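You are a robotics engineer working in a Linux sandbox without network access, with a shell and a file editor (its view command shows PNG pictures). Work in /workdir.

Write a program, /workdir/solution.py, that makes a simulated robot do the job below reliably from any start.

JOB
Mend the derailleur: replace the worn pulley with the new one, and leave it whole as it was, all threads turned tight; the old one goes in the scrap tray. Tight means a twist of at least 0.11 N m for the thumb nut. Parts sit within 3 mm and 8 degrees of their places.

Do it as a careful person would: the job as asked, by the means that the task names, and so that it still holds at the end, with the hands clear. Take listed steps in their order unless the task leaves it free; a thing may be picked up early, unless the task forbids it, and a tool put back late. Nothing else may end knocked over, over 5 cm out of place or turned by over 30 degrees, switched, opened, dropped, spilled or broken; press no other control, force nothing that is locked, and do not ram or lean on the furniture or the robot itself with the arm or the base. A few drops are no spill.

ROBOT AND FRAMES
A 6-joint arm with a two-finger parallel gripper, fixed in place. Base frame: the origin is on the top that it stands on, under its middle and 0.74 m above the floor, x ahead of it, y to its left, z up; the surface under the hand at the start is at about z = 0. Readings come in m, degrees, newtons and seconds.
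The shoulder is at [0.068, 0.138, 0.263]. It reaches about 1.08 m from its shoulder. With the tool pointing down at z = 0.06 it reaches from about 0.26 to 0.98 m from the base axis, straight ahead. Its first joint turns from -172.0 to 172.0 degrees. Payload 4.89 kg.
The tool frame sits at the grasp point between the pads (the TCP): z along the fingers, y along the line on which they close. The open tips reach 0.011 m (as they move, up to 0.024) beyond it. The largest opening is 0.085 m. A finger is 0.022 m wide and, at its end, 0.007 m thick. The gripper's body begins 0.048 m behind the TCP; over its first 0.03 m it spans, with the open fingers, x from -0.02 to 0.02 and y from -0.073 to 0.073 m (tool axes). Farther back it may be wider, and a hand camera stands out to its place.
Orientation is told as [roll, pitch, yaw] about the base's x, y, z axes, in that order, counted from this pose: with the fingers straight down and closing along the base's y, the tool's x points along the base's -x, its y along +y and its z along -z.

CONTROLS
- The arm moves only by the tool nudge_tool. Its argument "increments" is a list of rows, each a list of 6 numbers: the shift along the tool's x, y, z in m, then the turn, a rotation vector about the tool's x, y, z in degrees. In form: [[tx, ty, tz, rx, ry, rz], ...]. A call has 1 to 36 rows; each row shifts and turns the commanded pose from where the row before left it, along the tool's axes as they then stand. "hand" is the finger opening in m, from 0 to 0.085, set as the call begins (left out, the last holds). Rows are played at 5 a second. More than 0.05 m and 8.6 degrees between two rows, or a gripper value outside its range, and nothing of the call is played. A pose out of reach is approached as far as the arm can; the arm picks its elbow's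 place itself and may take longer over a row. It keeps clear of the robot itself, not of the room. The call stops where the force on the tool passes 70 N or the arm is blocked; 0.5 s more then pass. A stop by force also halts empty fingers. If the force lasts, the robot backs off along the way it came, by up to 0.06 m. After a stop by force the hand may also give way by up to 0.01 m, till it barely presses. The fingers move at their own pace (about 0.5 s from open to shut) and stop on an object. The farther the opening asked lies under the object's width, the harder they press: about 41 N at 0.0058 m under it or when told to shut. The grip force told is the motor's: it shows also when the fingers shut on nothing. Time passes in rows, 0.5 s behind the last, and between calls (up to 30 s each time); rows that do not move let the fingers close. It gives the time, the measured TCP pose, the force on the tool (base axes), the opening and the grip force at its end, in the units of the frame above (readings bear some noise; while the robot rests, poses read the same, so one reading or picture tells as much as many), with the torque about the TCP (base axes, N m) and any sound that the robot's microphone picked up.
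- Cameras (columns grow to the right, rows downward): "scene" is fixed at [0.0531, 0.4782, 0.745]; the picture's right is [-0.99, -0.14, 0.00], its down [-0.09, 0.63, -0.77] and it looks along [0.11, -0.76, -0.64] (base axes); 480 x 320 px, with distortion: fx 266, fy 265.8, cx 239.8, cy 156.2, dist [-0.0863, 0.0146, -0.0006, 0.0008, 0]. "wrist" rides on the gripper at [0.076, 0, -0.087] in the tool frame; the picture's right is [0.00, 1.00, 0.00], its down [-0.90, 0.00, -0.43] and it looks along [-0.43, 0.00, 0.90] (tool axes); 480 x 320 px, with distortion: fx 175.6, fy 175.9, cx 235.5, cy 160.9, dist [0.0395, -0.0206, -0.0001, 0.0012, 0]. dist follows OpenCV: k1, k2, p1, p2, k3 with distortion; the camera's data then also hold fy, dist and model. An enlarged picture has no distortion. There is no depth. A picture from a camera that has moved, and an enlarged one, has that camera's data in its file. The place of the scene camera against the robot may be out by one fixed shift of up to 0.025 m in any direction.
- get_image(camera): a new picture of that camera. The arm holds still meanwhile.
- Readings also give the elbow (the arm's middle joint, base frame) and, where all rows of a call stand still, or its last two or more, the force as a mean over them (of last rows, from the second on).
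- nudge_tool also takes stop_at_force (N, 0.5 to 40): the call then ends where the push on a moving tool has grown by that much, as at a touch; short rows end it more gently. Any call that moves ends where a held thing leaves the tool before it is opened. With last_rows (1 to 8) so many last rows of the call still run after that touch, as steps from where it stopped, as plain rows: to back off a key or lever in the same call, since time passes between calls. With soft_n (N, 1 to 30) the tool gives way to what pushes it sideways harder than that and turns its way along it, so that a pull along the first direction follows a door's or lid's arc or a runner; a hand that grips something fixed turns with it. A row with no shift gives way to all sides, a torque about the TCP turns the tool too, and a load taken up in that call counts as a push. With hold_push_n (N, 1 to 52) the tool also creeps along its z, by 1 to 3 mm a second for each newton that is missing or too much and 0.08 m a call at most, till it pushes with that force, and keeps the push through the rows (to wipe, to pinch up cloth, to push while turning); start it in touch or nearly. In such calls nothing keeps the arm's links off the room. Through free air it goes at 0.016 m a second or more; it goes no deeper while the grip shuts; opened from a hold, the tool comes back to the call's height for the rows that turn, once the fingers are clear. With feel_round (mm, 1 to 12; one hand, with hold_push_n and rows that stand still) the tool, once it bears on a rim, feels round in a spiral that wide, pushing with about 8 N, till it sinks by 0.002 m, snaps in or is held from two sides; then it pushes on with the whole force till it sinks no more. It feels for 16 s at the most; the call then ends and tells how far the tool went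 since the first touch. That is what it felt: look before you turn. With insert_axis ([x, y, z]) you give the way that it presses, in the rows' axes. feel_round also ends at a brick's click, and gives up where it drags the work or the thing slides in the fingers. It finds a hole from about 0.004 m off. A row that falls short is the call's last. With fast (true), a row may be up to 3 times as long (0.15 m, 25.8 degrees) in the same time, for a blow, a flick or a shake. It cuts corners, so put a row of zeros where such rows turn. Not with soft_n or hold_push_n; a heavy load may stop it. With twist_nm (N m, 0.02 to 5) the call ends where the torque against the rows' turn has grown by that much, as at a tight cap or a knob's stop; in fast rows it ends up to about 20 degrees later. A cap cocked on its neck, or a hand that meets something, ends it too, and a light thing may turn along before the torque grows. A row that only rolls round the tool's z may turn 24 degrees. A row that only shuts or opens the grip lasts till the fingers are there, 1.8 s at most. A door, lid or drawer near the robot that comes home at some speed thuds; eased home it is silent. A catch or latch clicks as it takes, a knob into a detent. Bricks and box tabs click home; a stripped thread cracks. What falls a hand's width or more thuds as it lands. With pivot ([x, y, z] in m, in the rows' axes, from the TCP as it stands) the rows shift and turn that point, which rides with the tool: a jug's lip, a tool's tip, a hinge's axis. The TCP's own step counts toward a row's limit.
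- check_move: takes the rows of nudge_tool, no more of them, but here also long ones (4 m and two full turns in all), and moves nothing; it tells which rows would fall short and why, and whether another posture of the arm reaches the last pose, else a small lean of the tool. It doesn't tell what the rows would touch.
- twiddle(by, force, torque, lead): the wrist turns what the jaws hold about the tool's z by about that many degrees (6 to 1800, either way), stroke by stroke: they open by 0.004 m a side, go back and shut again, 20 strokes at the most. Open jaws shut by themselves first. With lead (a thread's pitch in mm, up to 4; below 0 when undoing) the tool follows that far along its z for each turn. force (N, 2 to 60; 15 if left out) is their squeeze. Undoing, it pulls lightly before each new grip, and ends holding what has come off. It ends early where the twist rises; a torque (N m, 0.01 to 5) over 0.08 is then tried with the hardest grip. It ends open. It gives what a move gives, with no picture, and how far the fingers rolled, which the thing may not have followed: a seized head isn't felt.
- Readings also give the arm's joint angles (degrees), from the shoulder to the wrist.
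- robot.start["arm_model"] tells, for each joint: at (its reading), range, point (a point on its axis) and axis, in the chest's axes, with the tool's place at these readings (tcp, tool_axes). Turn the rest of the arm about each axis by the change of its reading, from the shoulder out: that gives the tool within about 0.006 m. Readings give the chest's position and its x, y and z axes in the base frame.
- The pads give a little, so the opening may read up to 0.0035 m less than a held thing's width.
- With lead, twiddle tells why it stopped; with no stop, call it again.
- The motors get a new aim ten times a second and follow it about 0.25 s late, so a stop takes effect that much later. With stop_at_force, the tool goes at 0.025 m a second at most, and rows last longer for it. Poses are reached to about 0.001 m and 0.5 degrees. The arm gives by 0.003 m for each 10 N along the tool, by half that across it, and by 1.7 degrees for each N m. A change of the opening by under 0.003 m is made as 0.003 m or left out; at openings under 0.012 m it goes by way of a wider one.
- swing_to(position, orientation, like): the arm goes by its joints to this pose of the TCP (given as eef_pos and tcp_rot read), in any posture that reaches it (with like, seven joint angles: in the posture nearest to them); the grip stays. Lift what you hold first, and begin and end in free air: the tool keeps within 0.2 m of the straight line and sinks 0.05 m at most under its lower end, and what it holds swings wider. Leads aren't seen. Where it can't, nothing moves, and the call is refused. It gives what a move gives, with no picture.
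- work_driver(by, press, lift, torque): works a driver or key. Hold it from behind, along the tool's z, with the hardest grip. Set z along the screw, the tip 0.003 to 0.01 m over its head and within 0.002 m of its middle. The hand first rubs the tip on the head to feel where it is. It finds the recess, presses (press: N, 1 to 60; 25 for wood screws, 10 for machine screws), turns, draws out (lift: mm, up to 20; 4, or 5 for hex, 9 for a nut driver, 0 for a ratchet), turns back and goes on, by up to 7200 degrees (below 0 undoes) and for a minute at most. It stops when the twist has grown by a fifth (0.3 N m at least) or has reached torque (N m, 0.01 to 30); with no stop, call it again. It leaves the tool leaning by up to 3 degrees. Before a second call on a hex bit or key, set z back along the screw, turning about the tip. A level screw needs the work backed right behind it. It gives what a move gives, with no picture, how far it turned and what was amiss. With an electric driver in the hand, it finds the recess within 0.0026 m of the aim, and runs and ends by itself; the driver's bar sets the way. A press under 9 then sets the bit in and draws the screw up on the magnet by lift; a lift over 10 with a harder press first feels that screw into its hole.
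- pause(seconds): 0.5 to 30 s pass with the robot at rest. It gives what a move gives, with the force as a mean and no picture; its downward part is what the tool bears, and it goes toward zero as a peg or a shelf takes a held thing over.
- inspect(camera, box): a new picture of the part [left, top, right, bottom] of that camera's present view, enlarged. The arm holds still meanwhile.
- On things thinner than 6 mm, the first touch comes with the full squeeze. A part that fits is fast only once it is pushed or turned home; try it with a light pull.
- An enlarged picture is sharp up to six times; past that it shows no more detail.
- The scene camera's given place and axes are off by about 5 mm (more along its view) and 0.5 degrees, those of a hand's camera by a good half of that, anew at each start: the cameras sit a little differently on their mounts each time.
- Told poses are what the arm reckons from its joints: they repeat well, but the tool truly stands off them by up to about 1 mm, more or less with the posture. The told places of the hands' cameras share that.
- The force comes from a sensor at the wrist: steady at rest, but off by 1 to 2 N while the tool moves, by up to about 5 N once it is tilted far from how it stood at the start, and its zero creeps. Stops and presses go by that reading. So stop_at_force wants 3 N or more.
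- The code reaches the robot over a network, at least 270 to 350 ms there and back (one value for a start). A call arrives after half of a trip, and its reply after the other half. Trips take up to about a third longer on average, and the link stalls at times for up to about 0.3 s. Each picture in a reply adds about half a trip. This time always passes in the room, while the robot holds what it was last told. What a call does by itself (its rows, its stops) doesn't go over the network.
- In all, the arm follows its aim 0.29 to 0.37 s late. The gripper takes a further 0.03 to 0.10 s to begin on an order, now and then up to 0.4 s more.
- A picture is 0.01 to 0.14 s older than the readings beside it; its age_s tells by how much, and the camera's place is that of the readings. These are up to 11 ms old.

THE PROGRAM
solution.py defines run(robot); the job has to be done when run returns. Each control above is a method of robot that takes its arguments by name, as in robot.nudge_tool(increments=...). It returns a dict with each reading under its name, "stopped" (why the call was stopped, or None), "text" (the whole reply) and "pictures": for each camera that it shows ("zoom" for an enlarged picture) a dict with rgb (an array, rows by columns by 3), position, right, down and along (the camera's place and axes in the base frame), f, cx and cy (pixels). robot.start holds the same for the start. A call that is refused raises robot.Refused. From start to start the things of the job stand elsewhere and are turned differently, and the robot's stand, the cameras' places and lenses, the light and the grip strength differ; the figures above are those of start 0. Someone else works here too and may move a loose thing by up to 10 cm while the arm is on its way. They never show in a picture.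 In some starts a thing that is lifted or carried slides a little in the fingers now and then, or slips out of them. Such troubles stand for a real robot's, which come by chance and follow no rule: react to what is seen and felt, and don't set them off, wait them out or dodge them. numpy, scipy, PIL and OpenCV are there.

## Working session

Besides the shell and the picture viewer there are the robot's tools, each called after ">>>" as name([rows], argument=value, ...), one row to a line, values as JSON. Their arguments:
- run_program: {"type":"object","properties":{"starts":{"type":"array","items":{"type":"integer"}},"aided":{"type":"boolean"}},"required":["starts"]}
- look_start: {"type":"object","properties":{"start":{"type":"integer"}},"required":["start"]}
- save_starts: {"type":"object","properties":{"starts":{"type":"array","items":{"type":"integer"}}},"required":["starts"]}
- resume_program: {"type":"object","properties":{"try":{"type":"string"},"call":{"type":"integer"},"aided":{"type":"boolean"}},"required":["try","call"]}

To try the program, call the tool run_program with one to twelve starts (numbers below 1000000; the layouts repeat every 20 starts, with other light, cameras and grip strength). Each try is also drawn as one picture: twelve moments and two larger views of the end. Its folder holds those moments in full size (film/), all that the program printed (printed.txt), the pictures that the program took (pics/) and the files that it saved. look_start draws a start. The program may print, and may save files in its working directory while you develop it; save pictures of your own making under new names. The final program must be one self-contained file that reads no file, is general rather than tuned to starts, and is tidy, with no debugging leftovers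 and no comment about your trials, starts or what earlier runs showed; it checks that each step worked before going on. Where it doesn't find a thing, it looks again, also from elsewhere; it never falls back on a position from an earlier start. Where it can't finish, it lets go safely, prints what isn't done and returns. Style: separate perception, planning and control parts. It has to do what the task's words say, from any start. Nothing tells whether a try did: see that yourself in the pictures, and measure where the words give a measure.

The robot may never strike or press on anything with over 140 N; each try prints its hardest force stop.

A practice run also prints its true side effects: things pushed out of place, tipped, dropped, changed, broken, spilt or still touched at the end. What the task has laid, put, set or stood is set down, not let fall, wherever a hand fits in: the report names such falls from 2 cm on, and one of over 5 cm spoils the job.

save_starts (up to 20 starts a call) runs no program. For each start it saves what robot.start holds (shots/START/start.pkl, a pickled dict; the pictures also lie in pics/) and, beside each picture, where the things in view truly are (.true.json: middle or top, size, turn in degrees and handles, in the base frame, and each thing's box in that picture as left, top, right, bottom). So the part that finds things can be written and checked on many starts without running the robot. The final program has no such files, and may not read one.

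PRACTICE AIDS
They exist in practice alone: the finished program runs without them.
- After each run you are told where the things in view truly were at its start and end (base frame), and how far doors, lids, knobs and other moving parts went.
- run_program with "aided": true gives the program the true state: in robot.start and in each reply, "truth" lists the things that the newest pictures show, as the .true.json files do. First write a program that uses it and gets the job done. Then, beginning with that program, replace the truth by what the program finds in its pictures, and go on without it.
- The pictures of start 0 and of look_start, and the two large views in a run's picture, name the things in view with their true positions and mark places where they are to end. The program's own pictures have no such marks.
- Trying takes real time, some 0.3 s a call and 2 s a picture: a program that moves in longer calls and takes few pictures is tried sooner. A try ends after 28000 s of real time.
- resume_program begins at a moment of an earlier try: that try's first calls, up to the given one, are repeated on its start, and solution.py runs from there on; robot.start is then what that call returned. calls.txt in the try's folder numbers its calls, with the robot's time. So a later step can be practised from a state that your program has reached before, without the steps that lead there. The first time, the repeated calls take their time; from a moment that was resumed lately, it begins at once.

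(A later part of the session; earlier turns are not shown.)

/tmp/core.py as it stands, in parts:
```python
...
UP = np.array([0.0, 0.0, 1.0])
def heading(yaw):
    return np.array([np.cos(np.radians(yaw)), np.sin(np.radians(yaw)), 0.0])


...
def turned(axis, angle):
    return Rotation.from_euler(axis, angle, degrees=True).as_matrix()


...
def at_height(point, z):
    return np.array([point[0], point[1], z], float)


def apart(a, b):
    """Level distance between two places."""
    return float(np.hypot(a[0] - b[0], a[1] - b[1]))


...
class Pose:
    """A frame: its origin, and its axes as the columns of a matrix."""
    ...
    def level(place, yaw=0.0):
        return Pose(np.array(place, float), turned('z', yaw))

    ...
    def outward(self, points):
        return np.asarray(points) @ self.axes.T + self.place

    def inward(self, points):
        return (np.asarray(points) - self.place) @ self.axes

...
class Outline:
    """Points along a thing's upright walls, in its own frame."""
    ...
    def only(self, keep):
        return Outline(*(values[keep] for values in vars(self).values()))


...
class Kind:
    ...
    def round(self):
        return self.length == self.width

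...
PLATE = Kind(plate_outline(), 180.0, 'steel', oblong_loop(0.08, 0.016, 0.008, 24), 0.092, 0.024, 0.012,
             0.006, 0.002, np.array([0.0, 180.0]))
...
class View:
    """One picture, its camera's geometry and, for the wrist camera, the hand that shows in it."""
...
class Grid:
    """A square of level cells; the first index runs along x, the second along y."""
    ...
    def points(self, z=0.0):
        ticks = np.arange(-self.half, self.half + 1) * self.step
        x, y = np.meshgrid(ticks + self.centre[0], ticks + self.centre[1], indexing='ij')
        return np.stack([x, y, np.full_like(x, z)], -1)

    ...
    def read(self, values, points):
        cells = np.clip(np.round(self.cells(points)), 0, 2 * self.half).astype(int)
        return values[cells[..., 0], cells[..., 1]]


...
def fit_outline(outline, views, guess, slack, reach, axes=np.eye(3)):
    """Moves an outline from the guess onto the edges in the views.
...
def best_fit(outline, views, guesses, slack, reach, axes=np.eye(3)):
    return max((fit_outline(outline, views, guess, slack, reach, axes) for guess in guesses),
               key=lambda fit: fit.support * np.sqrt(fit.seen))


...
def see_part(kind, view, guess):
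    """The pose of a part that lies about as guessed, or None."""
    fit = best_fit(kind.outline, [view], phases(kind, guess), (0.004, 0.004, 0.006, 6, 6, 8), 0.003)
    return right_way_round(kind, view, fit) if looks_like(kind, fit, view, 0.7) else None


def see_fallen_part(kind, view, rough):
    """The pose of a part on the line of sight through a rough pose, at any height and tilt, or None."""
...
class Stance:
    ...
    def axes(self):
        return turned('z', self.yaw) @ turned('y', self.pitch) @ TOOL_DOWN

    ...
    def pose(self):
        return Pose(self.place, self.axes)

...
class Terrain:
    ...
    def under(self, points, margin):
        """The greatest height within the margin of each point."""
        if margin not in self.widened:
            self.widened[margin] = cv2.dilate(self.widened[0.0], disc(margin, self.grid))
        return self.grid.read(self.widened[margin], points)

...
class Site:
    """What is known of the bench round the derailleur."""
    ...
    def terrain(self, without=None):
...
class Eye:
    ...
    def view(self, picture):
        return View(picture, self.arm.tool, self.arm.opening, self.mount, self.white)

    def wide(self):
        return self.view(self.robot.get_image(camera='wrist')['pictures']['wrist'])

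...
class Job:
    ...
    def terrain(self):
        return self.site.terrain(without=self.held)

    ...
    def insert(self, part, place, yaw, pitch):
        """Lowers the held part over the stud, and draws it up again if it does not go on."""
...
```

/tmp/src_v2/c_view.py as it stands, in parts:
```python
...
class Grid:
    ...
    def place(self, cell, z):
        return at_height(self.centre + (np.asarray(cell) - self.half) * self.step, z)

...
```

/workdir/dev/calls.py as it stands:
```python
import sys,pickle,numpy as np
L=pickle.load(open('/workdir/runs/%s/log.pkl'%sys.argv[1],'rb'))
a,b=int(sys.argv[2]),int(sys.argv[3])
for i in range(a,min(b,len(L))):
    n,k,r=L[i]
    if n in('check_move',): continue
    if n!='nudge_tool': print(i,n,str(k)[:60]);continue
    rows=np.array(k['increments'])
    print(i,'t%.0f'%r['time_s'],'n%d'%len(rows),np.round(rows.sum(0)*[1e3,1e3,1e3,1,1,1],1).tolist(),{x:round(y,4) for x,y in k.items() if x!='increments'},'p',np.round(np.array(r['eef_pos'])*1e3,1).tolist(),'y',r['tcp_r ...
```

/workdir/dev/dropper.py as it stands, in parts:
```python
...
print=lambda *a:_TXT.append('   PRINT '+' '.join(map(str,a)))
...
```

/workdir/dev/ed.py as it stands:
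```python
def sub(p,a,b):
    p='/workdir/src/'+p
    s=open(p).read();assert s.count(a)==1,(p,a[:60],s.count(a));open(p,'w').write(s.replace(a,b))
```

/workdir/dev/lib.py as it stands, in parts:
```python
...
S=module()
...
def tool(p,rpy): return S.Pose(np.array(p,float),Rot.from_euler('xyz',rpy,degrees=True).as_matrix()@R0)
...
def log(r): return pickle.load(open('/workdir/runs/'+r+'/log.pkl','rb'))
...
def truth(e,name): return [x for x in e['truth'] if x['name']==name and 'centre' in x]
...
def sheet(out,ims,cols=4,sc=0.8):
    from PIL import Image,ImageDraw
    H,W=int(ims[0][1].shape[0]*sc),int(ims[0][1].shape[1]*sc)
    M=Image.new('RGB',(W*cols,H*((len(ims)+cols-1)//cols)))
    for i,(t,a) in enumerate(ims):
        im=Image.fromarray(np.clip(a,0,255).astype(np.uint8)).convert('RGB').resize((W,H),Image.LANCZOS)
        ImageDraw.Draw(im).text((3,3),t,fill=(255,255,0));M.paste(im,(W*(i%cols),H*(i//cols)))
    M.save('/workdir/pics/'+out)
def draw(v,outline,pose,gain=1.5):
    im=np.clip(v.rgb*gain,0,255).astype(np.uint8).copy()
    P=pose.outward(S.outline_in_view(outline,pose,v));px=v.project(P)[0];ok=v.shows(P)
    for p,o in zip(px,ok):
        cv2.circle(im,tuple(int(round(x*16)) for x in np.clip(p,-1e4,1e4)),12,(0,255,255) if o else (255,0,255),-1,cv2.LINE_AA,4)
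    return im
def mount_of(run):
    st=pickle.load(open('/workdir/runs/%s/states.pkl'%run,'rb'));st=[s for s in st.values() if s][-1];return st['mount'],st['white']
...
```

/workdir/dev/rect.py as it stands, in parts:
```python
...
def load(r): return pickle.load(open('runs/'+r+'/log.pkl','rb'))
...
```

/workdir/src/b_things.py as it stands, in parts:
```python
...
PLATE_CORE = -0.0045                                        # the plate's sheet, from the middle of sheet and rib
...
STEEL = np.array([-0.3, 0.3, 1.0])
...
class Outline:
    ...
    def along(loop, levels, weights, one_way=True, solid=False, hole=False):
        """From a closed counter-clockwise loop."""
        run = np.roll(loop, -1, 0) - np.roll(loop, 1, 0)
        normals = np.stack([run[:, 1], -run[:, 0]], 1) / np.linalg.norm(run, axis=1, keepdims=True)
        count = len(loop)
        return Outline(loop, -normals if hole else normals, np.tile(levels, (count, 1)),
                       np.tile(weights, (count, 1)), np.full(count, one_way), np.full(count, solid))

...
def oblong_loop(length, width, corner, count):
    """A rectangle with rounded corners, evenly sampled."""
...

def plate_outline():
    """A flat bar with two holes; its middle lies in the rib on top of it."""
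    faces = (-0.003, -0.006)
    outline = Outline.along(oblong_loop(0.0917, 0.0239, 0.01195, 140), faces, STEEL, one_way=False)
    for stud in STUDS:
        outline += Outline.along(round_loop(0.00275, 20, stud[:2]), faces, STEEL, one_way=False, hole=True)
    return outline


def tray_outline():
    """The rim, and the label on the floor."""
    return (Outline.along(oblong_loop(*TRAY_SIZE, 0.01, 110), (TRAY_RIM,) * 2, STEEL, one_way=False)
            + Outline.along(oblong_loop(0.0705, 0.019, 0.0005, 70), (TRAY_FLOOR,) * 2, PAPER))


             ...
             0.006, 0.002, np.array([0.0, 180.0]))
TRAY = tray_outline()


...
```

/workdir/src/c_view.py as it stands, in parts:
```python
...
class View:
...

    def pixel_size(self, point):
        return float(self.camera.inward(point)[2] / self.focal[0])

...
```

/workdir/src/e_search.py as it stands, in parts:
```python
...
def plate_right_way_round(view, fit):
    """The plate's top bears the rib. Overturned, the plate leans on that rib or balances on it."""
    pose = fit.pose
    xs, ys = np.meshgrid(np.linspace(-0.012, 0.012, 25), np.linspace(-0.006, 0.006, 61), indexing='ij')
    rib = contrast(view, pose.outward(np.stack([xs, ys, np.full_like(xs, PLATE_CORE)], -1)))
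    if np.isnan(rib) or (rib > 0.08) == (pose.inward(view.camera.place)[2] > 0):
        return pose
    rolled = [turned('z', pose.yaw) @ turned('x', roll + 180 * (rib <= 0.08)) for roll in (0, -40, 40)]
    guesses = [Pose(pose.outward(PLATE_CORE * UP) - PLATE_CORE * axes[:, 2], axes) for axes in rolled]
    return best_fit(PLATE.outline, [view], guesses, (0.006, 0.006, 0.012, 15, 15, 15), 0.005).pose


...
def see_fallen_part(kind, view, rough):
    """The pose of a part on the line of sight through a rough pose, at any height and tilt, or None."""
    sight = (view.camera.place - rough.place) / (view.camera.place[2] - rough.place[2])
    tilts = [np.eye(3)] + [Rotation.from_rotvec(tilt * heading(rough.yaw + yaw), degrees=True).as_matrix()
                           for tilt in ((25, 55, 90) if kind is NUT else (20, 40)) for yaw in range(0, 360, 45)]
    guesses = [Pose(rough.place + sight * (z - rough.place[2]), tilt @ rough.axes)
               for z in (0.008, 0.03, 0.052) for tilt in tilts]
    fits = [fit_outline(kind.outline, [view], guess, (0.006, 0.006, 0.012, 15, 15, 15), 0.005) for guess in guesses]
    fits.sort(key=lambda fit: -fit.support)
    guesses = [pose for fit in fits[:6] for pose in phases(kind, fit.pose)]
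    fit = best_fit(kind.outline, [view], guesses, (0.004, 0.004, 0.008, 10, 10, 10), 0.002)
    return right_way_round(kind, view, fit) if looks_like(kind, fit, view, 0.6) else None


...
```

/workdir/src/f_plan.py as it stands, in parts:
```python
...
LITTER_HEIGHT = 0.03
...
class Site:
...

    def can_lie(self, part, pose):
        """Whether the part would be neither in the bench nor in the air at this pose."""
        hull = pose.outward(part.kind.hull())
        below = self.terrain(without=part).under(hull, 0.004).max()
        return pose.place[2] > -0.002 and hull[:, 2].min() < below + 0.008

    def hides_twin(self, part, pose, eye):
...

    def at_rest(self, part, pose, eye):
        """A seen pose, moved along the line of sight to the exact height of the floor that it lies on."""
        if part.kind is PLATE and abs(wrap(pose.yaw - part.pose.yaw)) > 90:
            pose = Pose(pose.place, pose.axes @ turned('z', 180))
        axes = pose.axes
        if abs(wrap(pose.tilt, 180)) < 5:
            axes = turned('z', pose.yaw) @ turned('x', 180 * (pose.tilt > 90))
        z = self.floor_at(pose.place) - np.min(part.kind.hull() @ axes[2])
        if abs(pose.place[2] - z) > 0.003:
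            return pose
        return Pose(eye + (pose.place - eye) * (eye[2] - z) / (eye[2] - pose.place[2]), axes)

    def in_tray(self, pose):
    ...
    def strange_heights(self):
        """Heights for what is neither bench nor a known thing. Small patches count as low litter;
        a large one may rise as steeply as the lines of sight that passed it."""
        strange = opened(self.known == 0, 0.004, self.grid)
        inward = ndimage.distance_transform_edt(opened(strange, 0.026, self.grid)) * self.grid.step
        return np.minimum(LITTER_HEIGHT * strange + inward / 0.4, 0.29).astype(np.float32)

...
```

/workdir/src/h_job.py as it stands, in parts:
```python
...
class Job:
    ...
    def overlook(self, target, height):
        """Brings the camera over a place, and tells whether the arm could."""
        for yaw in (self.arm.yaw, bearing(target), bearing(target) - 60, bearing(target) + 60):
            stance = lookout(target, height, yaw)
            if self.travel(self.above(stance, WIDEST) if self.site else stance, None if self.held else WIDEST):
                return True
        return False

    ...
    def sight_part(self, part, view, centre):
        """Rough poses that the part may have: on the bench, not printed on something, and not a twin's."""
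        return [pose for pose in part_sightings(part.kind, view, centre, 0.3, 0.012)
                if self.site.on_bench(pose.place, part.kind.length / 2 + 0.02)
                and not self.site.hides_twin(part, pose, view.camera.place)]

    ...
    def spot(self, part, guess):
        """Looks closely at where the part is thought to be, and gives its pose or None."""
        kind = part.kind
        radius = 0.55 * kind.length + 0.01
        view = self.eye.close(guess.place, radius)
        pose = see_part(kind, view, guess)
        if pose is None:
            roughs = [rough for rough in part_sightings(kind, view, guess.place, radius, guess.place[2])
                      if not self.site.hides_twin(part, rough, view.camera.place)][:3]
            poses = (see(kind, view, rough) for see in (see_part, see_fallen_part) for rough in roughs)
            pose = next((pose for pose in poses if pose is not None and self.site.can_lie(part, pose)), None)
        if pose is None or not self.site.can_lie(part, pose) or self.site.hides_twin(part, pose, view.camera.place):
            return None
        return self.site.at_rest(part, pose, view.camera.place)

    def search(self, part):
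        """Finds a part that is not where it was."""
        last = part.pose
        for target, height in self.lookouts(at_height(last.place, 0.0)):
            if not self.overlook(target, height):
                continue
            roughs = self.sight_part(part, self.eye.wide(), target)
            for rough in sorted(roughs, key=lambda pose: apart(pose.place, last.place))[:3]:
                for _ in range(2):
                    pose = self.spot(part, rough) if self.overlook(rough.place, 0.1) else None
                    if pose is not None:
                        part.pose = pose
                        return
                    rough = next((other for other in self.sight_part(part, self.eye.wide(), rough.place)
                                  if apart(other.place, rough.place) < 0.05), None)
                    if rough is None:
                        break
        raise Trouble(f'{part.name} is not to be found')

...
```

```bash
cd /workdir && cat dev/lib.py | head -60; cat dev/pics.py; cat dev/drops.py; python - <<'E'
import json,glob,numpy as np
for s in range(20):
    f=sorted(glob.glob(f'shots/{s}/**/*.true.json',recursive=True))
    T={}
    for g in f:
        d=json.load(open(g))
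        d=d if isinstance(d,list) else d.get('things',d)
        for t in d: T[t['name']]=t
    if s==0: print(list(T)); print(json.dumps(list(T.values())[:3])[:900])
E
```

```text
import pickle,glob,sys,types,numpy as np,cv2
def module(pat='src/[a-z]_*.py'):
    src=''.join(open(f).read() for f in sorted(glob.glob('/workdir/'+pat)))
    open('/tmp/core.py','w').write(src)
    sys.path.insert(0,'/tmp');import core;return core
S=module()
from scipy.spatial.transform import Rotation as Rot
R0=np.diag([-1.,1.,-1.])
def tool(p,rpy): return S.Pose(np.array(p,float),Rot.from_euler('xyz',rpy,degrees=True).as_matrix()@R0)
RUNS=['010_start9','011_start107','011_start112','011_start113','011_start101','011_start116']
def log(r): return pickle.load(open('/workdir/runs/'+r+'/log.pkl','rb'))
def view(e,**k): return S.View(e['pic'],tool(e['p'],e['rpy']),e['w'],**k)
def truth(e,name): return [x for x in e['truth'] if x['name']==name and 'centre' in x]
def tpose(t): return S.Pose.level(t['centre'],t['yaw'])
def shot(i):
    import json
    st=pickle.load(open('/workdir/shots/%d/start.pkl'%i,'rb'));th={}
    for f in glob.glob('/workdir/shots/%d/pics/*.true.json'%i):
        for t in json.load(open(f))['things']:
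            if 'centre' in t: th[t['name']]=t
    return st,th
def sheet(out,ims,cols=4,sc=0.8):
    from PIL import Image,ImageDraw
    H,W=int(ims[0][1].shape[0]*sc),int(ims[0][1].shape[1]*sc)
    M=Image.new('RGB',(W*cols,H*((len(ims)+cols-1)//cols)))
    for i,(t,a) in enumerate(ims):
        im=Image.fromarray(np.clip(a,0,255).astype(np.uint8)).convert('RGB').resize((W,H),Image.LANCZOS)
        ImageDraw.Draw(im).text((3,3),t,fill=(255,255,0));M.paste(im,(W*(i%cols),H*(i//cols)))
    M.save('/workdir/pics/'+out)
def draw(v,outline,pose,gain=1.5):
    im=np.clip(v.rgb*gain,0,255).astype(np.uint8).copy()
    P=pose.outward(S.outline_in_view(outline,pose,v));px=v.project(P)[0];ok=v.shows(P)
    for p,o in zip(px,ok):
        cv2.circle(im,tuple(int(round(x*16)) for x in np.clip(p,-1e4,1e4)),12,(0,255,255) if o else (255,0,255),-1,cv2.LINE_AA,4)
    return im
def mount_of(run):
    st=pickle.load(open('/workdir/runs/%s/states.pkl'%run,'rb'));st=[s for s in st.values() if s][-1];return st['mount'],st['white']
def zview(run,L,i):
    k=max(x for x in range(i) if 'eef_pos' in L[x][2]);r=L[k][2];m,w=mount_of(run)
    p=L[i][2]['pictures'];return S.View(p.get('zoom') or p['wrist'],tool(r['eef_pos'],r['tcp_rot']),r['width'],m,w)
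import sys;sys.path.insert(0,'/workdir/dev')
from lib import *
run=sys.argv[1];L=log(run);ims=[]
for i in map(int,sys.argv[2:]):
    while 'pictures' not in L[i][2] or L[i][0]=='nudge_tool': i+=1
    p=L[i][2]['pictures'];ims.append((str(i),np.asarray((p.get('zoom') or p.get('wrist') or p['scene'])['rgb'])*1.25))
sheet('look.png',ims,min(3,len(ims)),0.9)
import sys,re,pickle,numpy as np
run=sys.argv[1];L=pickle.load(open('/workdir/runs/%s/log.pkl'%run,'rb'))
names={'thumb nut':'thumb nut','cage plate':'cage plate','worn pulley':'worn pulley','new pulley':'new pulley'}
for l in open('/workdir/runs/%s/steps.txt'%run):
    s=l.strip()
    m=re.match(r'#(\d+) t\d+ spot\((?:first |second )?(.*?), P\[(.*?)\].* -> (.*)',s)
    if m:
        g=np.array(eval(m[3]))/1e3;tr=''
        for k in range(int(m[1]),min(int(m[1])+1,len(L))):
            t=[x for x in L[k][2].get('truth',[]) if x['name']==m[2] and 'centre' in x]
            if t: t=min(t,key=lambda x:np.hypot(*(np.array(x['centre'])-g)[:2]));tr='TRUE %s t%s'%((np.array(t['centre'])*1e3).round().astype(int).tolist(),t.get('tilt'))
        if len(sys.argv)>2 or m[4]=='None' or float(m[4].split(' t')[-1])>3 or (tr and t.get('tilt',0)>3): print('   #%s spot'%m[1],m[4],tr)
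    elif re.search('turn_over|draw_clear|DROP|RESULT|PRINT|Error|Traceback',s) or ('-> False' in s and 'hover' not in s) or re.search(r' grip\(.* p-?[1-9]',s) or ('!!' in s and 'LetGo' not in s): print(s[:150].replace('the second thumb ','').replace('second thumb ',''))
['upper pulley', 'new pulley', 'cage plate', 'thumb nut', 'worn pulley', 'scrap tray']
[{"name": "upper pulley", "centre": [0.336, -0.09, 0.038], "size": [0.049, 0.048, 0.01], "yaw": 180.0, "tilt": 0, "foot_top_z": [0.033, 0.043]}, {"name": "new pulley", "centre": [0.55, 0.024, 0.005], "size": [0.049, 0.048, 0.01], "yaw": -42.0, "tilt": 0, "foot_top_z": [0.0, 0.01], "box": [186, 71, 211, 98]}, {"name": "cage plate", "centre": [0.37, -0.09, 0.049], "size": [0.092, 0.024, 0.012], "yaw": 180.0, "tilt": 0, "foot_top_z": [0.043, 0.055], "box": [107, -26, 120, -6]}]
```

View /workdir/start0/pics/000_scene.png

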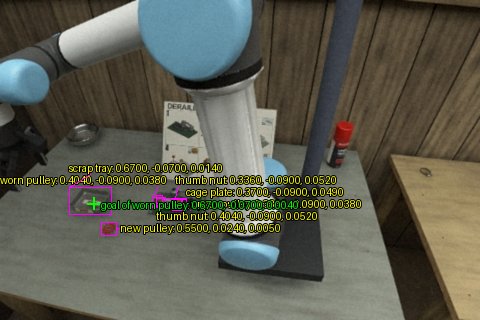

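```bash
cd /workdir && cat dev/mkres.py; ls runs | tail -15; grep -n "search\|spot\|sight_part\|turn_over" runs/025*/steps.txt | tail -32 | cut -c1-210
```

```text
# usage: mkres.py RUN CALL  -> writes /tmp/res.py, which defines restored(robot) -> Job
import sys,pickle,base64,zlib
S=pickle.load(open('/workdir/runs/%s/states.pkl'%sys.argv[1],'rb'))
if len(sys.argv)<3: print([k for k in S if S[k]]);sys.exit()
st=S[int(sys.argv[2])]
L=pickle.load(open('/workdir/runs/%s/log.pkl'%sys.argv[1],'rb'))
pic=dict(L[0][2]['pictures']['wrist']);pic['rgb']=pic['rgb']*0
blob=base64.b64encode(zlib.compress(pickle.dumps((st,pic,L[int(sys.argv[2])][2] if 'eef_pos' in L[int(sys.argv[2])][2] else None)))).decode()
open('/tmp/res.py','w').write('''
import base64 as _b64, zlib as _zl
def restored(robot):
    st,pic,_=_pk.loads(_zl.decompress(_b64.b64decode(%r)))
    robot.start=dict(robot.pause(seconds=0.5));robot.start['pictures']={'wrist':pic}
    j=Job(robot);P=lambda p:None if p is None else Pose(*p)
    j.eye.on_tool=P(st['on_tool']);j.eye.mount=st['mount'];j.eye.white=st['white']
    j.arm.aim=P(st['aim']);j.arm.yaw=st['yaw']
    j.site=Site(P(st['frame']),[*j.nuts,j.plate,j.worn,j.new,Part('the sound pulley',WORN_PULLEY)])
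    j.site.grid.centre=st['grid'];j.site.studs=st['studs'];j.site.tray=P(st['tray'])
    j.site.known=np.unpackbits(st['known'])[:j.site.known.size].reshape(j.site.known.shape).copy()
    for p,(pose,stud) in zip(j.site.parts,st['parts']): p.pose=P(pose);p.stud=stud
    return j
''' % blob)
017_start214
017_start215
017_start216
017_start217
017_start219
017_start224
018_start235
018_start244
019_start244
020_start235
021_start235
022_start235
023_start235
024_start235
025_start235
118:   #302 t993 spot(cage plate, P[501.1, -363.5, 12.0] y132.0 t0.0) -> None
119:   #304 t993 sight_part(cage plate, , [501.1, -363.5, 12.0]) -> [P[404.0, -462.3, 12.0] y42.0 t0.0, P[439.3, -393.5, 12.0] y78.0 t0.0, P[501.1, -363.5, 12.0] y132.0 t0.0, P[455.2, -412.9, 12.0] y132.0 t0.0]
120:   #306 t999 spot(cage plate, P[356.3, -381.2, 12.0] y40.0 t0.0) -> None
121:   #308 t999 sight_part(cage plate, , [356.3, -381.2, 12.0]) -> []
122:   #310 t1004 spot(cage plate, P[347.5, -573.5, 12.0] y116.0 t0.0) -> None
123:   #312 t1004 sight_part(cage plate, , [347.5, -573.5, 12.0]) -> [P[430.5, -437.6, 12.0] y54.0 t0.0, P[246.9, -665.3, 12.0] y120.0 t0.0, P[453.4, -377.6, 12.0] y140.0 t0.0, P[439.3, -448.2, 12.0] y140.0 t0.
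124:   #315 t1011 sight_part(cage plate, , [446.3, -361.7, 0.0]) -> [P[633.4, -589.4, 12.0] y48.0 t0.0, P[499.3, -363.5, 12.0] y132.0 t0.0]
125:   #317 t1015 spot(cage plate, P[499.3, -363.5, 12.0] y132.0 t0.0) -> None
126:   #319 t1015 sight_part(cage plate, , [499.3, -363.5, 12.0]) -> [P[411.1, -472.9, 12.0] y60.0 t0.0, P[439.3, -393.5, 12.0] y84.0 t0.0, P[395.2, -428.8, 12.0] y162.0 t0.0, P[501.1, -363.5, 12.0] y132.0 t0.0
127:   #321 t1020 spot(cage plate, P[501.1, -363.5, 12.0] y132.0 t0.0) -> None
128:   #323 t1020 sight_part(cage plate, , [501.1, -363.5, 12.0]) -> [P[396.9, -453.5, 12.0] y21.0 t0.0, P[439.3, -395.3, 12.0] y81.0 t0.0, P[501.1, -363.5, 12.0] y132.0 t0.0]
129:   #325 t1027 spot(cage plate, P[633.4, -589.4, 12.0] y48.0 t0.0) -> None
130:   #327 t1027 sight_part(cage plate, , [633.4, -589.4, 12.0]) -> [P[714.6, -670.6, 12.0] y44.0 t0.0]
131:   #330 t1034 sight_part(cage plate, , [501.6, -374.6, 0.0]) -> [P[632.2, -588.1, 12.0] y48.0 t0.0, P[499.9, -364.0, 12.0] y132.0 t0.0]
132:   #332 t1038 spot(cage plate, P[499.9, -364.0, 12.0] y132.0 t0.0) -> None
133:   #334 t1038 sight_part(cage plate, , [499.9, -364.0, 12.0]) -> [P[411.6, -471.7, 12.0] y57.0 t0.0, P[439.9, -394.0, 12.0] y81.0 t0.0, P[395.8, -429.3, 12.0] y162.0 t0.0, P[501.6, -364.0, 12.0] y132.0 t0.0
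134:   #336 t1043 spot(cage plate, P[501.6, -364.0, 12.0] y132.0 t0.0) -> None
135:   #338 t1043 sight_part(cage plate, , [501.6, -364.0, 12.0]) -> [P[411.6, -471.7, 12.0] y63.0 t0.0, P[395.8, -429.3, 12.0] y165.0 t0.0, P[499.9, -364.0, 12.0] y132.0 t0.0]
136:   #340 t1050 spot(cage plate, P[632.2, -588.1, 12.0] y48.0 t0.0) -> None
137:   #342 t1050 sight_part(cage plate, , [632.2, -588.1, 12.0]) -> []
138:   #345 t1055 sight_part(cage plate, , [623.0, -536.4, 0.0]) -> []
139:   #348 t1060 sight_part(cage plate, , [671.1, -345.1, 0.0]) -> [P[402.9, -465.1, 12.0] y57.0 t0.0, P[484.1, -436.8, 12.0] y140.0 t0.0]
140:   #350 t1065 spot(cage plate, P[484.1, -436.8, 12.0] y140.0 t0.0) -> None
141:   #352 t1065 sight_part(cage plate, , [484.1, -436.8, 12.0]) -> [P[413.5, -456.3, 12.0] y60.0 t0.0]
142:   #354 t1070 spot(cage plate, P[402.9, -465.1, 12.0] y57.0 t0.0) -> None
143:   #356 t1070 sight_part(cage plate, , [402.9, -465.1, 12.0]) -> [P[454.1, -380.4, 12.0] y140.0 t0.0, P[348.2, -555.1, 12.0] y124.0 t0.0]
144:   #359 t1075 sight_part(cage plate, , [460.6, -558.8, 0.0]) -> [P[412.9, -435.2, 12.0] y78.0 t0.0, P[333.5, -523.5, 12.0] y124.0 t0.0, P[224.1, -687.6, 12.0] y112.0 t0.0, P[453.5, -382.3, 12.0] y140.0 t0.0
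145:   #361 t1080 spot(cage plate, P[453.5, -382.3, 12.0] y140.0 t0.0) -> None
146:   #363 t1080 sight_part(cage plate, , [453.5, -382.3, 12.0]) -> []
147:   #365 t1086 spot(cage plate, P[412.9, -435.2, 12.0] y78.0 t0.0) -> None
148:   #367 t1086 sight_part(cage plate, , [412.9, -435.2, 12.0]) -> [P[347.6, -565.8, 12.0] y116.0 t0.0, P[451.7, -378.8, 12.0] y136.0 t0.0]
149:   #369 t1092 spot(cage plate, P[333.5, -523.5, 12.0] y124.0 t0.0) -> P[344.6, -528.6, 15.6] y-51.4 t34.2
```

```bash
cd /workdir && cat > dev/maps.py <<'E'
import sys;sys.path.insert(0,'/workdir/dev')
from lib import *
def site_of(run,first=True):
    st=pickle.load(open('/workdir/runs/%s/states.pkl'%run,'rb'));st=[s for s in st.values() if s and s['tray'] is not None];st=st[0 if first else -1]
    site=S.Site(S.Pose(*st['frame']),[]);site.grid=S.Grid(st['grid'],0.42,0.002)
    n=site.known.shape;site.known=np.unpackbits(st['known'])[:n[0]*n[1]].reshape(n).copy();site.tray=S.Pose(*st['tray'])
    return site
if __name__=='__main__':
    ims=[]
    for run in sorted(glob.glob('/workdir/runs/01[348]_start*')):
        run=run.split('/')[-1]
        try: site=site_of(run)
        except Exception as e: continue
        T=site.terrain();g=S.Grid((0.05,0),0.4,0.002).points();h=T.under(site.frame.outward(g),0.0)
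        im=cv2.applyColorMap(np.clip(np.sqrt(h/0.3)*255,0,255).astype(np.uint8),cv2.COLORMAP_VIRIDIS)[...,::-1].transpose(1,0,2)[::-1]
        ims.append((run,im))
    sheet('maps.png',ims,6,0.6)
E
python dev/maps.py
```

```text
(no output)
```

View /workdir/pics/maps.png

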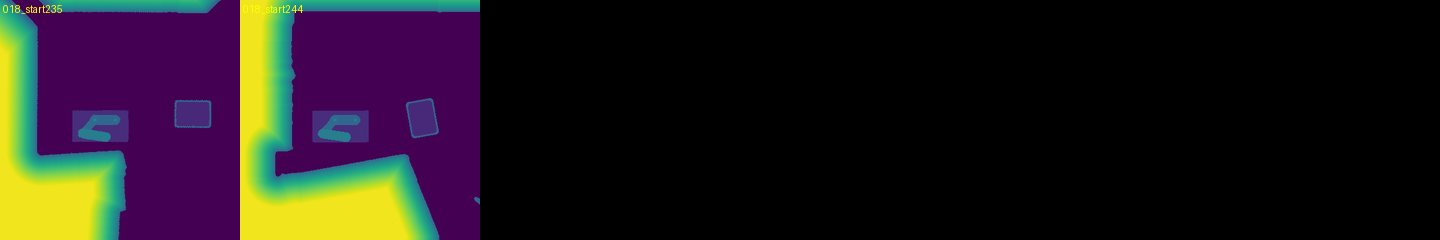

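```bash
cd /workdir && cat dev/ed.py; python dev/drops.py 025_start235 | head -40; python dev/drops.py 024_start235 | head -40
```

```text
def sub(p,a,b):
    p='/workdir/src/'+p
    s=open(p).read();assert s.count(a)==1,(p,a[:60],s.count(a));open(p,'w').write(s.replace(a,b))
DROP the cage plate at P[0.1, 18.2, 69.2] y0.1 t0.3
PRINT the cage plate: it slipped out of the fingers
RESULT park0 the cage plate ok
#49 t640 move(cage plate, g) !! Trouble('there is no room to grip the cage plate')
DROP the cage plate at P[7.9, 37.3, 69.2] y-0.3 t0.2
PRINT the cage plate: it slipped out of the fingers
   #73 spot P[503.1, -381.4, 10.9] y-68.8 t156.7 TRUE [504, -382, 9] t158
#74 t670 take(cage plate) !! Trouble('there is no room to grip the cage plate')
#74 t670 turn_over(cage plate) -> False
#74 t670 draw_clear(cage plate) -> True
   #84 spot P[502.7, -382.7, 8.6] y-70.3 t162.8 TRUE [503, -382, 9] t162
#85 t685 turn_over(cage plate) -> False
#85 t685 draw_clear(cage plate) -> True
   #96 spot P[479.1, -383.7, 6.0] y-73.6 t180.0 TRUE [479, -383, 7] t176
#97 t702 turn_over(cage plate) -> False
#97 t702 draw_clear(cage plate) -> True
   #108 spot P[497.0, -397.8, 6.0] y-74.3 t180.0 TRUE [497, -397, 6] t180
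#109 t718 turn_over(cage plate) -> True
   #123 spot P[484.3, -401.2, 6.0] y-71.3 t180.0 TRUE [485, -401, 6] t180
#124 t740 turn_over(cage plate) -> True
   #138 spot P[482.6, -395.0, 6.6] y-44.7 t134.7 TRUE [483, -395, 6] t135
#139 t761 turn_over(cage plate) -> False
#139 t761 draw_clear(cage plate) -> True
   #150 spot P[478.0, -381.6, 6.0] y-44.6 t180.0 TRUE [478, -381, 6] t180
#151 t780 turn_over(cage plate) -> False
#151 t780 draw_clear(cage plate) -> True
   #162 spot P[459.9, -366.9, 6.0] y-44.7 t180.0 TRUE [460, -366, 6] t180
#163 t798 turn_over(cage plate) -> True
   #177 spot P[440.2, -374.3, 25.6] y-43.0 t129.4 TRUE [452, -372, 6] t135
#178 t819 turn_over(cage plate) -> True
   #192 spot P[451.3, -371.9, -0.2] y-47.4 t148.4 TRUE [456, -369, 6] t135
#193 t841 turn_over(cage plate) -> True
   #207 spot P[458.6, -368.0, 2.2] y-49.4 t144.6 TRUE [464, -364, 6] t135
#208 t864 turn_over(cage plate) -> True
   #222 spot P[464.0, -361.2, 5.6] y-47.0 t142.2 TRUE [469, -357, 6] t135
#223 t885 turn_over(cage plate) -> True
   #237 spot None TRUE [472, -353, 12] t90
   #241 spot None TRUE [472, -353, 12] t90
   #245 spot None TRUE [472, -353, 12] t90
   #249 spot None TRUE [472, -353, 12] t90
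#2 t585 move(cage plate, g) !! Trouble('there is no room to grip the cage plate')
DROP the cage plate at P[-2.1, 17.9, 69.1] y0.1 t0.4
PRINT the cage plate: it slipped out of the fingers
   #26 spot P[503.4, -382.7, 7.3] y-83.2 t141.0 TRUE [504, -383, 6] t135
#27 t611 take(cage plate) !! Trouble('there is no room to grip the cage plate')
#27 t611 turn_over(cage plate) -> False
#27 t611 draw_clear(cage plate) -> True
   #41 spot None TRUE [486, -383, 6] t135
   #45 spot None TRUE [486, -383, 6] t135
   #49 spot None TRUE [486, -383, 6] t135
   #53 spot None TRUE [486, -383, 6] t135
   #57 spot None TRUE [486, -383, 6] t135
   #64 spot P[386.9, -446.4, 7.2] y-52.6 t16.9 TRUE [486, -383, 6] t135
#65 t659 rearrange(cage plate) !! Trouble('there is no room to grip the cage plate')
#65 t659 draw_clear(cage plate) -> False
RESULT park0 the cage plate FAIL there is no room to grip the cage plate
```

```bash
cd /workdir && cat > /tmp/ov.py <<'E'
import sys;sys.path.insert(0,'/workdir/dev')
from lib import *
m,w=mount_of('018_start235')
def zv(L,i):
    k=max(x for x in range(i) if 'eef_pos' in L[x][2]);r=L[k][2]
    p=L[i][2]['pictures'];return S.View(p.get('zoom') or p['wrist'],tool(r['eef_pos'],r['tcp_rot']),r['width'],m,w)
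cases=[('024_start235',i) for i in (26,41,45,49)]+[('025_start235',i) for i in (73,108,138,177,192,207,222,237)]
Ls={r:log(r) for r in ('024_start235','025_start235')}
O=S.PLATE.outline;rim=O.only(np.arange(len(O.points))<140);both=O+S.Outline(rim.points,rim.normals,rim.levels,rim.weights,rim.one_way,rim.solid|True)
ims=[]
for r,i in cases:
    L=Ls[r];v=zv(L,i);t=truth(L[i][2],'cage plate')[0]
    out=[]
    for name,ol in (('near',O),('both',both)):
        fits=[]
        for roll in (135,180,225):
            g=S.Pose(np.array(t['centre'])+(0.002,-0.002,0),S.turned('z',t['yaw'])@S.turned('x',roll))
            f=S.fit_outline(ol,[v],g,(0.006,0.006,0.002,4,4,10),0.005);fits.append(f)
        out.append(name+' '+' '.join('%.2f'%f.support for f in fits))
    f=max(fits,key=lambda f:f.support)
    print(r[:3],i,'t',t['tilt'],'yaw',t['yaw'],out,'err',np.round((f.pose.place-t['centre'])*1e3,1),'tilt %.0f'%f.pose.tilt,np.round(f.pose.axes[:,2],2))
    ims.append(('%s %d'%(r[:3],i),draw(v,both,f.pose,1.2)))
sheet('look.png',ims,4,0.75)
E
python /tmp/ov.py
```

```text
024 26 t 135 yaw 96.0 ['near 0.72 0.25 0.32', 'both 0.66 0.25 0.30'] err [-0.3 -1.1  0.3] tilt 141 [ 0.62  0.09 -0.78]
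024 41 t 135 yaw 103.0 ['near 0.00 0.00 0.00', 'both 0.00 0.00 0.00'] err [ 2. -2.  0.] tilt 135 [ 0.69  0.16 -0.71]
024 45 t 135 yaw 103.0 ['near 1.00 0.00 0.00', 'both 1.00 0.00 0.00'] err [-0.7  0.7 -0. ] tilt 135 [ 0.69  0.17 -0.71]
024 49 t 135 yaw 103.0 ['near 0.00 0.00 0.00', 'both 0.00 0.00 0.00'] err [ 2. -2.  0.] tilt 135 [ 0.69  0.16 -0.71]
025 73 t 158 yaw 111.0 ['near 0.31 0.69 0.41', 'both 0.67 0.72 0.43'] err [-1.6 -1.2 -2.5] tilt 179 [ 0.02 -0.01 -1.  ]
025 108 t 180 yaw 105.0 ['near 0.67 1.00 0.50', 'both 0.71 1.00 0.55'] err [-0.2 -0.7  0.7] tilt 179 [ 0.01  0.   -1.  ]
025 138 t 135 yaw 135.0 ['near 0.42 0.53 1.00', 'both 0.51 0.56 0.97'] err [-0.4  0.   0.5] tilt 135 [-0.5  -0.51 -0.7 ]
025 177 t 135 yaw 138.0 ['near 0.93 0.42 0.27', 'both 0.93 0.45 0.28'] err [-0.6 -0.4  0.3] tilt 134 [ 0.48  0.53 -0.7 ]
025 192 t 135 yaw 134.0 ['near 0.93 0.36 0.29', 'both 0.94 0.38 0.53'] err [-0.1  0.2  0.7] tilt 134 [ 0.51  0.5  -0.7 ]
025 207 t 135 yaw 130.0 ['near 0.46 0.36 0.31', 'both 0.85 0.40 0.32'] err [-0.7 -0.3  0.8] tilt 134 [ 0.54  0.47 -0.69]
025 222 t 135 yaw 133.0 ['near 0.46 0.39 0.27', 'both 0.80 0.41 0.31'] err [-1.3 -0.6  1.1] tilt 139 [ 0.48  0.45 -0.76]
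025 237 t 90 yaw 147.0 ['near 0.51 0.41 0.41', 'both 0.53 0.39 0.42'] err [3.4 1.  0.1] tilt 120 [ 0.47  0.72 -0.5 ]
```

View /workdir/pics/look.png

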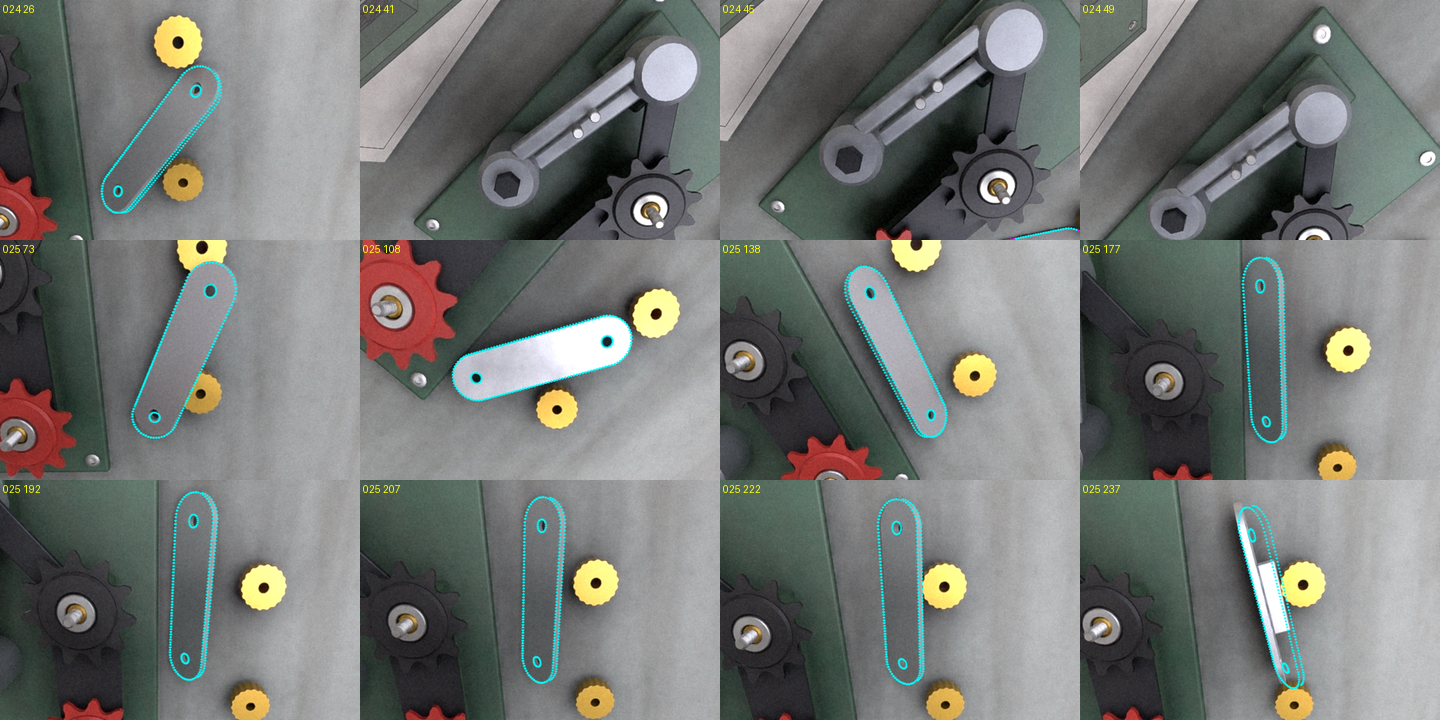

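```bash
cd /workdir && cat > /tmp/ov2.py <<'E'
import sys;sys.path.insert(0,'/workdir/dev')
from lib import *
exec(open('/tmp/ov.py').read().split("O=S.PLATE")[0])
for r,i in cases:
    L=Ls[r];v=zv(L,i);t=truth(L[i][2],'cage plate')[0]
    if i in (41,45,49): continue
    for dyaw in (0,3):
        g=S.Pose.level(S.at_height(np.array(t['centre'])+(0.002,-0.002,0),0.012),t['yaw']+dyaw)
        p=S.see_part(S.PLATE,v,g);how='plain'
        if p is None: p=S.see_fallen_part(S.PLATE,v,g);how='fallen'
        print(r[:3],i,t['tilt'],how,None if p is None else (np.round((p.place-t['centre'])*1e3,1).tolist(),round(p.tilt),np.round(p.axes[:,2],2).tolist()))
E
python /tmp/ov2.py; python dev/calls.py 025_start235 178 191 | cut -c1-200
```

```text
024 26 135 fallen ([-4.7, 8.3, 36.2], 127, [0.8, 0.07, -0.6])
024 26 135 fallen ([-8.6, 0.9, 15.8], 148, [-0.53, -0.06, -0.85])
025 73 158 fallen ([-0.9, 0.6, 2.1], 157, [0.3, 0.26, -0.92])
025 73 158 fallen ([-0.9, 0.6, 2.1], 157, [0.3, 0.26, -0.92])
025 108 180 plain ([-0.2, -0.8, 0.8], 180, [0.01, 0.0, -1.0])
025 108 180 plain ([-0.2, -0.8, 0.8], 180, [0.01, 0.0, -1.0])
025 138 135 fallen ([4.4, 5.0, -0.2], 145, [0.4, 0.4, -0.82])
025 138 135 fallen ([-0.4, 0.0, 0.6], 135, [-0.5, -0.5, -0.7])
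025 177 135 fallen ([-4.8, -4.9, 0.8], 142, [-0.37, -0.49, -0.79])
025 177 135 fallen ([-4.8, -4.9, 0.6], 142, [-0.37, -0.49, -0.79])
025 192 135 fallen ([-0.7, 0.0, 4.4], 140, [0.43, 0.47, -0.77])
025 192 135 fallen ([-4.5, -3.9, 1.5], 146, [-0.36, -0.43, -0.83])
025 207 135 fallen ([-5.5, -4.1, 0.6], 143, [-0.43, -0.43, -0.8])
025 207 135 fallen ([-5.5, -4.1, 0.7], 143, [-0.43, -0.43, -0.8])
025 222 135 fallen ([-5.0, -4.2, -0.4], 142, [-0.39, -0.47, -0.79])
025 222 135 fallen ([2.2, -4.8, -11.7], 154, [0.32, 0.29, -0.9])
025 237 90 fallen None
025 237 90 fallen None
180 t824 n5 [74.9, -1.0, 38.9, 0.0, 0.0, -1.7] {'hand': 0.034} p [419.0, -350.6, 59.9] y -42.9 F [-0.7, -0.5, -0.4] T [0.07, -0.09, -0.01] w 0.0343 g 0.1  
181 t827 n8 [0.0, 0.0, 28.9, 0.0, 0.0, 0.0] {'stop_at_force': 6} p [419.4, -350.8, 30.6] y -42.9 F [-0.6, -0.8, -0.6] T [0.1, -0.07, 0.0] w 0.0343 g 0.1  
182 t828 n2 [0.0, 0.0, 0.0, 0.0, 0.0, 0.0] {'hand': 0.0} p [419.5, -350.8, 30.9] y -42.9 F [-0.4, -0.1, 0.5] T [0.07, -0.11, 0.0] w 0.0026 g 30.4  
183 t830 n2 [0.0, 0.0, 0.0, 0.0, 0.0, 0.0] {'hand': 0.013} p [419.5, -350.8, 30.9] y -42.9 F [-0.7, -0.3, -0.4] T [0.04, -0.08, 0.01] w 0.0129 g 0.0  
184 t832 n5 [0.0, 14.0, 0.0, 0.0, 0.0, 0.0] {'stop_at_force': 6} p [428.7, -340.7, 31.4] y -43.0 F [-1.0, -0.8, 2.4] T [-0.05, -0.03, -0.03] w 0.0132 g 0.8  
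185 t834 n6 [0.0, 0.0, -18.0, 0.0, 0.0, 0.0] {'stop_at_force': 9} p [428.7, -340.5, 48.3] y -42.9 F [0.1, -0.8, -0.9] T [0.1, 0.01, -0.02] w 0.0129 g 0.1  
186 t836 n3 [0.0, 0.0, -35.9, 0.0, 0.0, 0.0] {} p [429.1, -340.1, 85.1] y -42.9 F [-0.7, -0.6, -0.9] T [0.08, -0.08, -0.02] w 0.0129 g 0.1  
188 t838 n4 [-57.5, -17.1, -53.9, 0.0, 0.0, 0.0] {'hand': 0.085} p [459.8, -392.1, 138.7] y -42.9 F [-0.2, -0.7, -1.4] T [0.09, -0.01, -0.01] w 0.0848 g 0.0  
189 get_image {'camera': 'wrist'}
```

```bash
cd /workdir && python - <<'E'
import sys;sys.path.insert(0,'dev')
from ed import sub
sub('b_things.py','''def plate_outline():
    """A flat bar with two holes; its middle lies in the rib on top of it."""
    faces = (-0.003, -0.006)
    outline = Outline.along(oblong_loop(0.0917, 0.0239, 0.01195, 140), faces, STEEL, one_way=False)
''','''def plate_outline(solid=False):
    """A flat bar with two holes; its middle lies in the rib on top of it."""
    faces = (-0.003, -0.006)
    outline = Outline.along(oblong_loop(0.0917, 0.0239, 0.01195, 140), faces, STEEL, one_way=False, solid=solid)
''')
sub('b_things.py','''TRAY = tray_outline()
''','''LEANING_PLATE = plate_outline() + plate_outline(solid=True)     # both edges of its raised wall show
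TRAY = tray_outline()
''')
sub('e_search.py','''    if np.isnan(rib) or (rib > 0.08) == (pose.inward(view.camera.place)[2] > 0):
        return pose
    rolled = [turned('z', pose.yaw) @ turned('x', roll + 180 * (rib <= 0.08)) for roll in (0, -40, 40)]
    guesses = [Pose(pose.outward(PLATE_CORE * UP) - PLATE_CORE * axes[:, 2], axes) for axes in rolled]
    return best_fit(PLATE.outline, [view], guesses, (0.006, 0.006, 0.012, 15, 15, 15), 0.005).pose
''','''    if np.isnan(rib) or (rib > 0.08 and pose.inward(view.camera.place)[2] > 0):
        return pose
    core = pose.outward(PLATE_CORE * UP)
    rolled = [turned('z', pose.yaw) @ turned('x', roll + 180 * (rib <= 0.08)) for roll in (0, -22, 22, -45, 45)]
    guesses = [Pose(view.along_sight(core, z) + aside * heading(pose.yaw + 90) - PLATE_CORE * axes[:, 2], axes)
               for z in (core[2], 0.011) for aside in (-0.002, 0.002) for axes in rolled]
    return best_fit(LEANING_PLATE, [view], guesses, (0.006, 0.006, 0.004, 8, 8, 10), 0.005).pose
''')
sub('c_view.py','''    def pixel_size(self, point):''','''    def along_sight(self, point, z):
        """The place at height z on the line of sight through a point."""
        eye = self.camera.place
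        return eye + (point - eye) * (eye[2] - z) / (eye[2] - point[2])

    def pixel_size(self, point):''')
sub('e_search.py','''    sight = (view.camera.place - rough.place) / (view.camera.place[2] - rough.place[2])
''','')
sub('e_search.py','''    guesses = [Pose(rough.place + sight * (z - rough.place[2]), tilt @ rough.axes)
               for z in (0.008, 0.03, 0.052) for tilt in tilts]''','''    guesses = [Pose(view.along_sight(rough.place, z), tilt @ rough.axes)
               for z in (0.008, 0.03, 0.052) for tilt in tilts]''')
sub('f_plan.py','''    def at_rest(self, part, pose, eye):''','''    def at_rest(self, part, pose, view):''')
sub('f_plan.py','''        if abs(pose.place[2] - z) > 0.003:
            return pose
        return Pose(eye + (pose.place - eye) * (eye[2] - z) / (eye[2] - pose.place[2]), axes)
''','''        return pose if abs(pose.place[2] - z) > 0.003 else Pose(view.along_sight(pose.place, z), axes)
''')
sub('h_job.py','''self.site.at_rest(part, pose, view.camera.place)''','''self.site.at_rest(part, pose, view)''')
sub('f_plan.py','''    def can_lie(self, part, pose):
        """Whether the part would be neither in the bench nor in the air at this pose."""
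        hull = pose.outward(part.kind.hull())
        below = self.terrain(without=part).under(hull, 0.004).max()
        return pose.place[2] > -0.002 and hull[:, 2].min() < below + 0.008
''','''    def in_the_open(self, place):
        """Whether a place is outside all large strange things, such as the leaflet with its drawings."""
        return self.grid.read(self.strange_heights(), place) <= LITTER_HEIGHT + 0.01

    def can_lie(self, part, pose):
        """Whether the part would be in the open, and neither in the bench nor in the air at this pose."""
        hull = pose.outward(part.kind.hull())
        below = self.terrain(without=part).under(hull, 0.004).max()
        return self.in_the_open(pose.place) and pose.place[2] > -0.002 and hull[:, 2].min() < below + 0.008
''')
sub('h_job.py','''            roughs = self.sight_part(part, self.eye.wide(), target)
            for rough in sorted(roughs, key=lambda pose: apart(pose.place, last.place))[:3]:
                for _ in range(2):
                    pose = self.spot(part, rough) if self.overlook(rough.place, 0.1) else None
''','''            roughs = [rough for rough in self.sight_part(part, self.eye.wide(), target)
                      if self.site.in_the_open(rough.place)]
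            for rough in sorted(roughs, key=lambda pose: apart(pose.place, last.place))[:3]:
                for _ in range(2):
                    pose = self.spot(part, rough) if self.overlook(rough.place, 0.1) else None
''')
E
python /tmp/ov2.py
```

```text
024 26 135 fallen ([-0.9, -0.0, 1.6], 134, [0.72, 0.09, -0.69])
024 26 135 fallen ([-0.9, -0.0, 1.6], 134, [0.72, 0.09, -0.69])
025 73 158 fallen ([-0.8, 0.1, -0.8], 160, [0.27, 0.21, -0.94])
025 73 158 fallen ([-0.8, 0.1, -0.8], 160, [0.27, 0.21, -0.94])
025 108 180 plain ([-0.2, -0.7, 0.7], 179, [0.01, 0.0, -1.0])
025 108 180 plain ([-0.2, -0.7, 0.7], 179, [0.01, 0.0, -1.0])
025 138 135 fallen ([-0.4, 0.0, 0.5], 135, [-0.5, -0.5, -0.7])
025 138 135 fallen ([-0.4, 0.0, 0.5], 135, [-0.5, -0.51, -0.7])
025 177 135 fallen ([-0.6, -0.4, 0.3], 134, [0.48, 0.53, -0.7])
025 177 135 fallen ([-0.6, -0.4, 0.3], 134, [0.48, 0.53, -0.7])
025 192 135 fallen ([-4.3, -3.4, -4.2], 148, [-0.37, -0.39, -0.85])
025 192 135 fallen ([-4.3, -3.4, -4.2], 148, [-0.37, -0.39, -0.85])
025 207 135 fallen ([-0.7, -0.3, 1.2], 134, [0.54, 0.48, -0.69])
025 207 135 fallen ([-0.7, -0.3, 1.2], 134, [0.54, 0.48, -0.69])
025 222 135 fallen ([-1.2, -0.8, 1.3], 140, [0.46, 0.45, -0.76])
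025 222 135 fallen ([-1.2, -0.6, 3.4], 138, [0.47, 0.47, -0.75])
025 237 90 fallen None
025 237 90 fallen None
```

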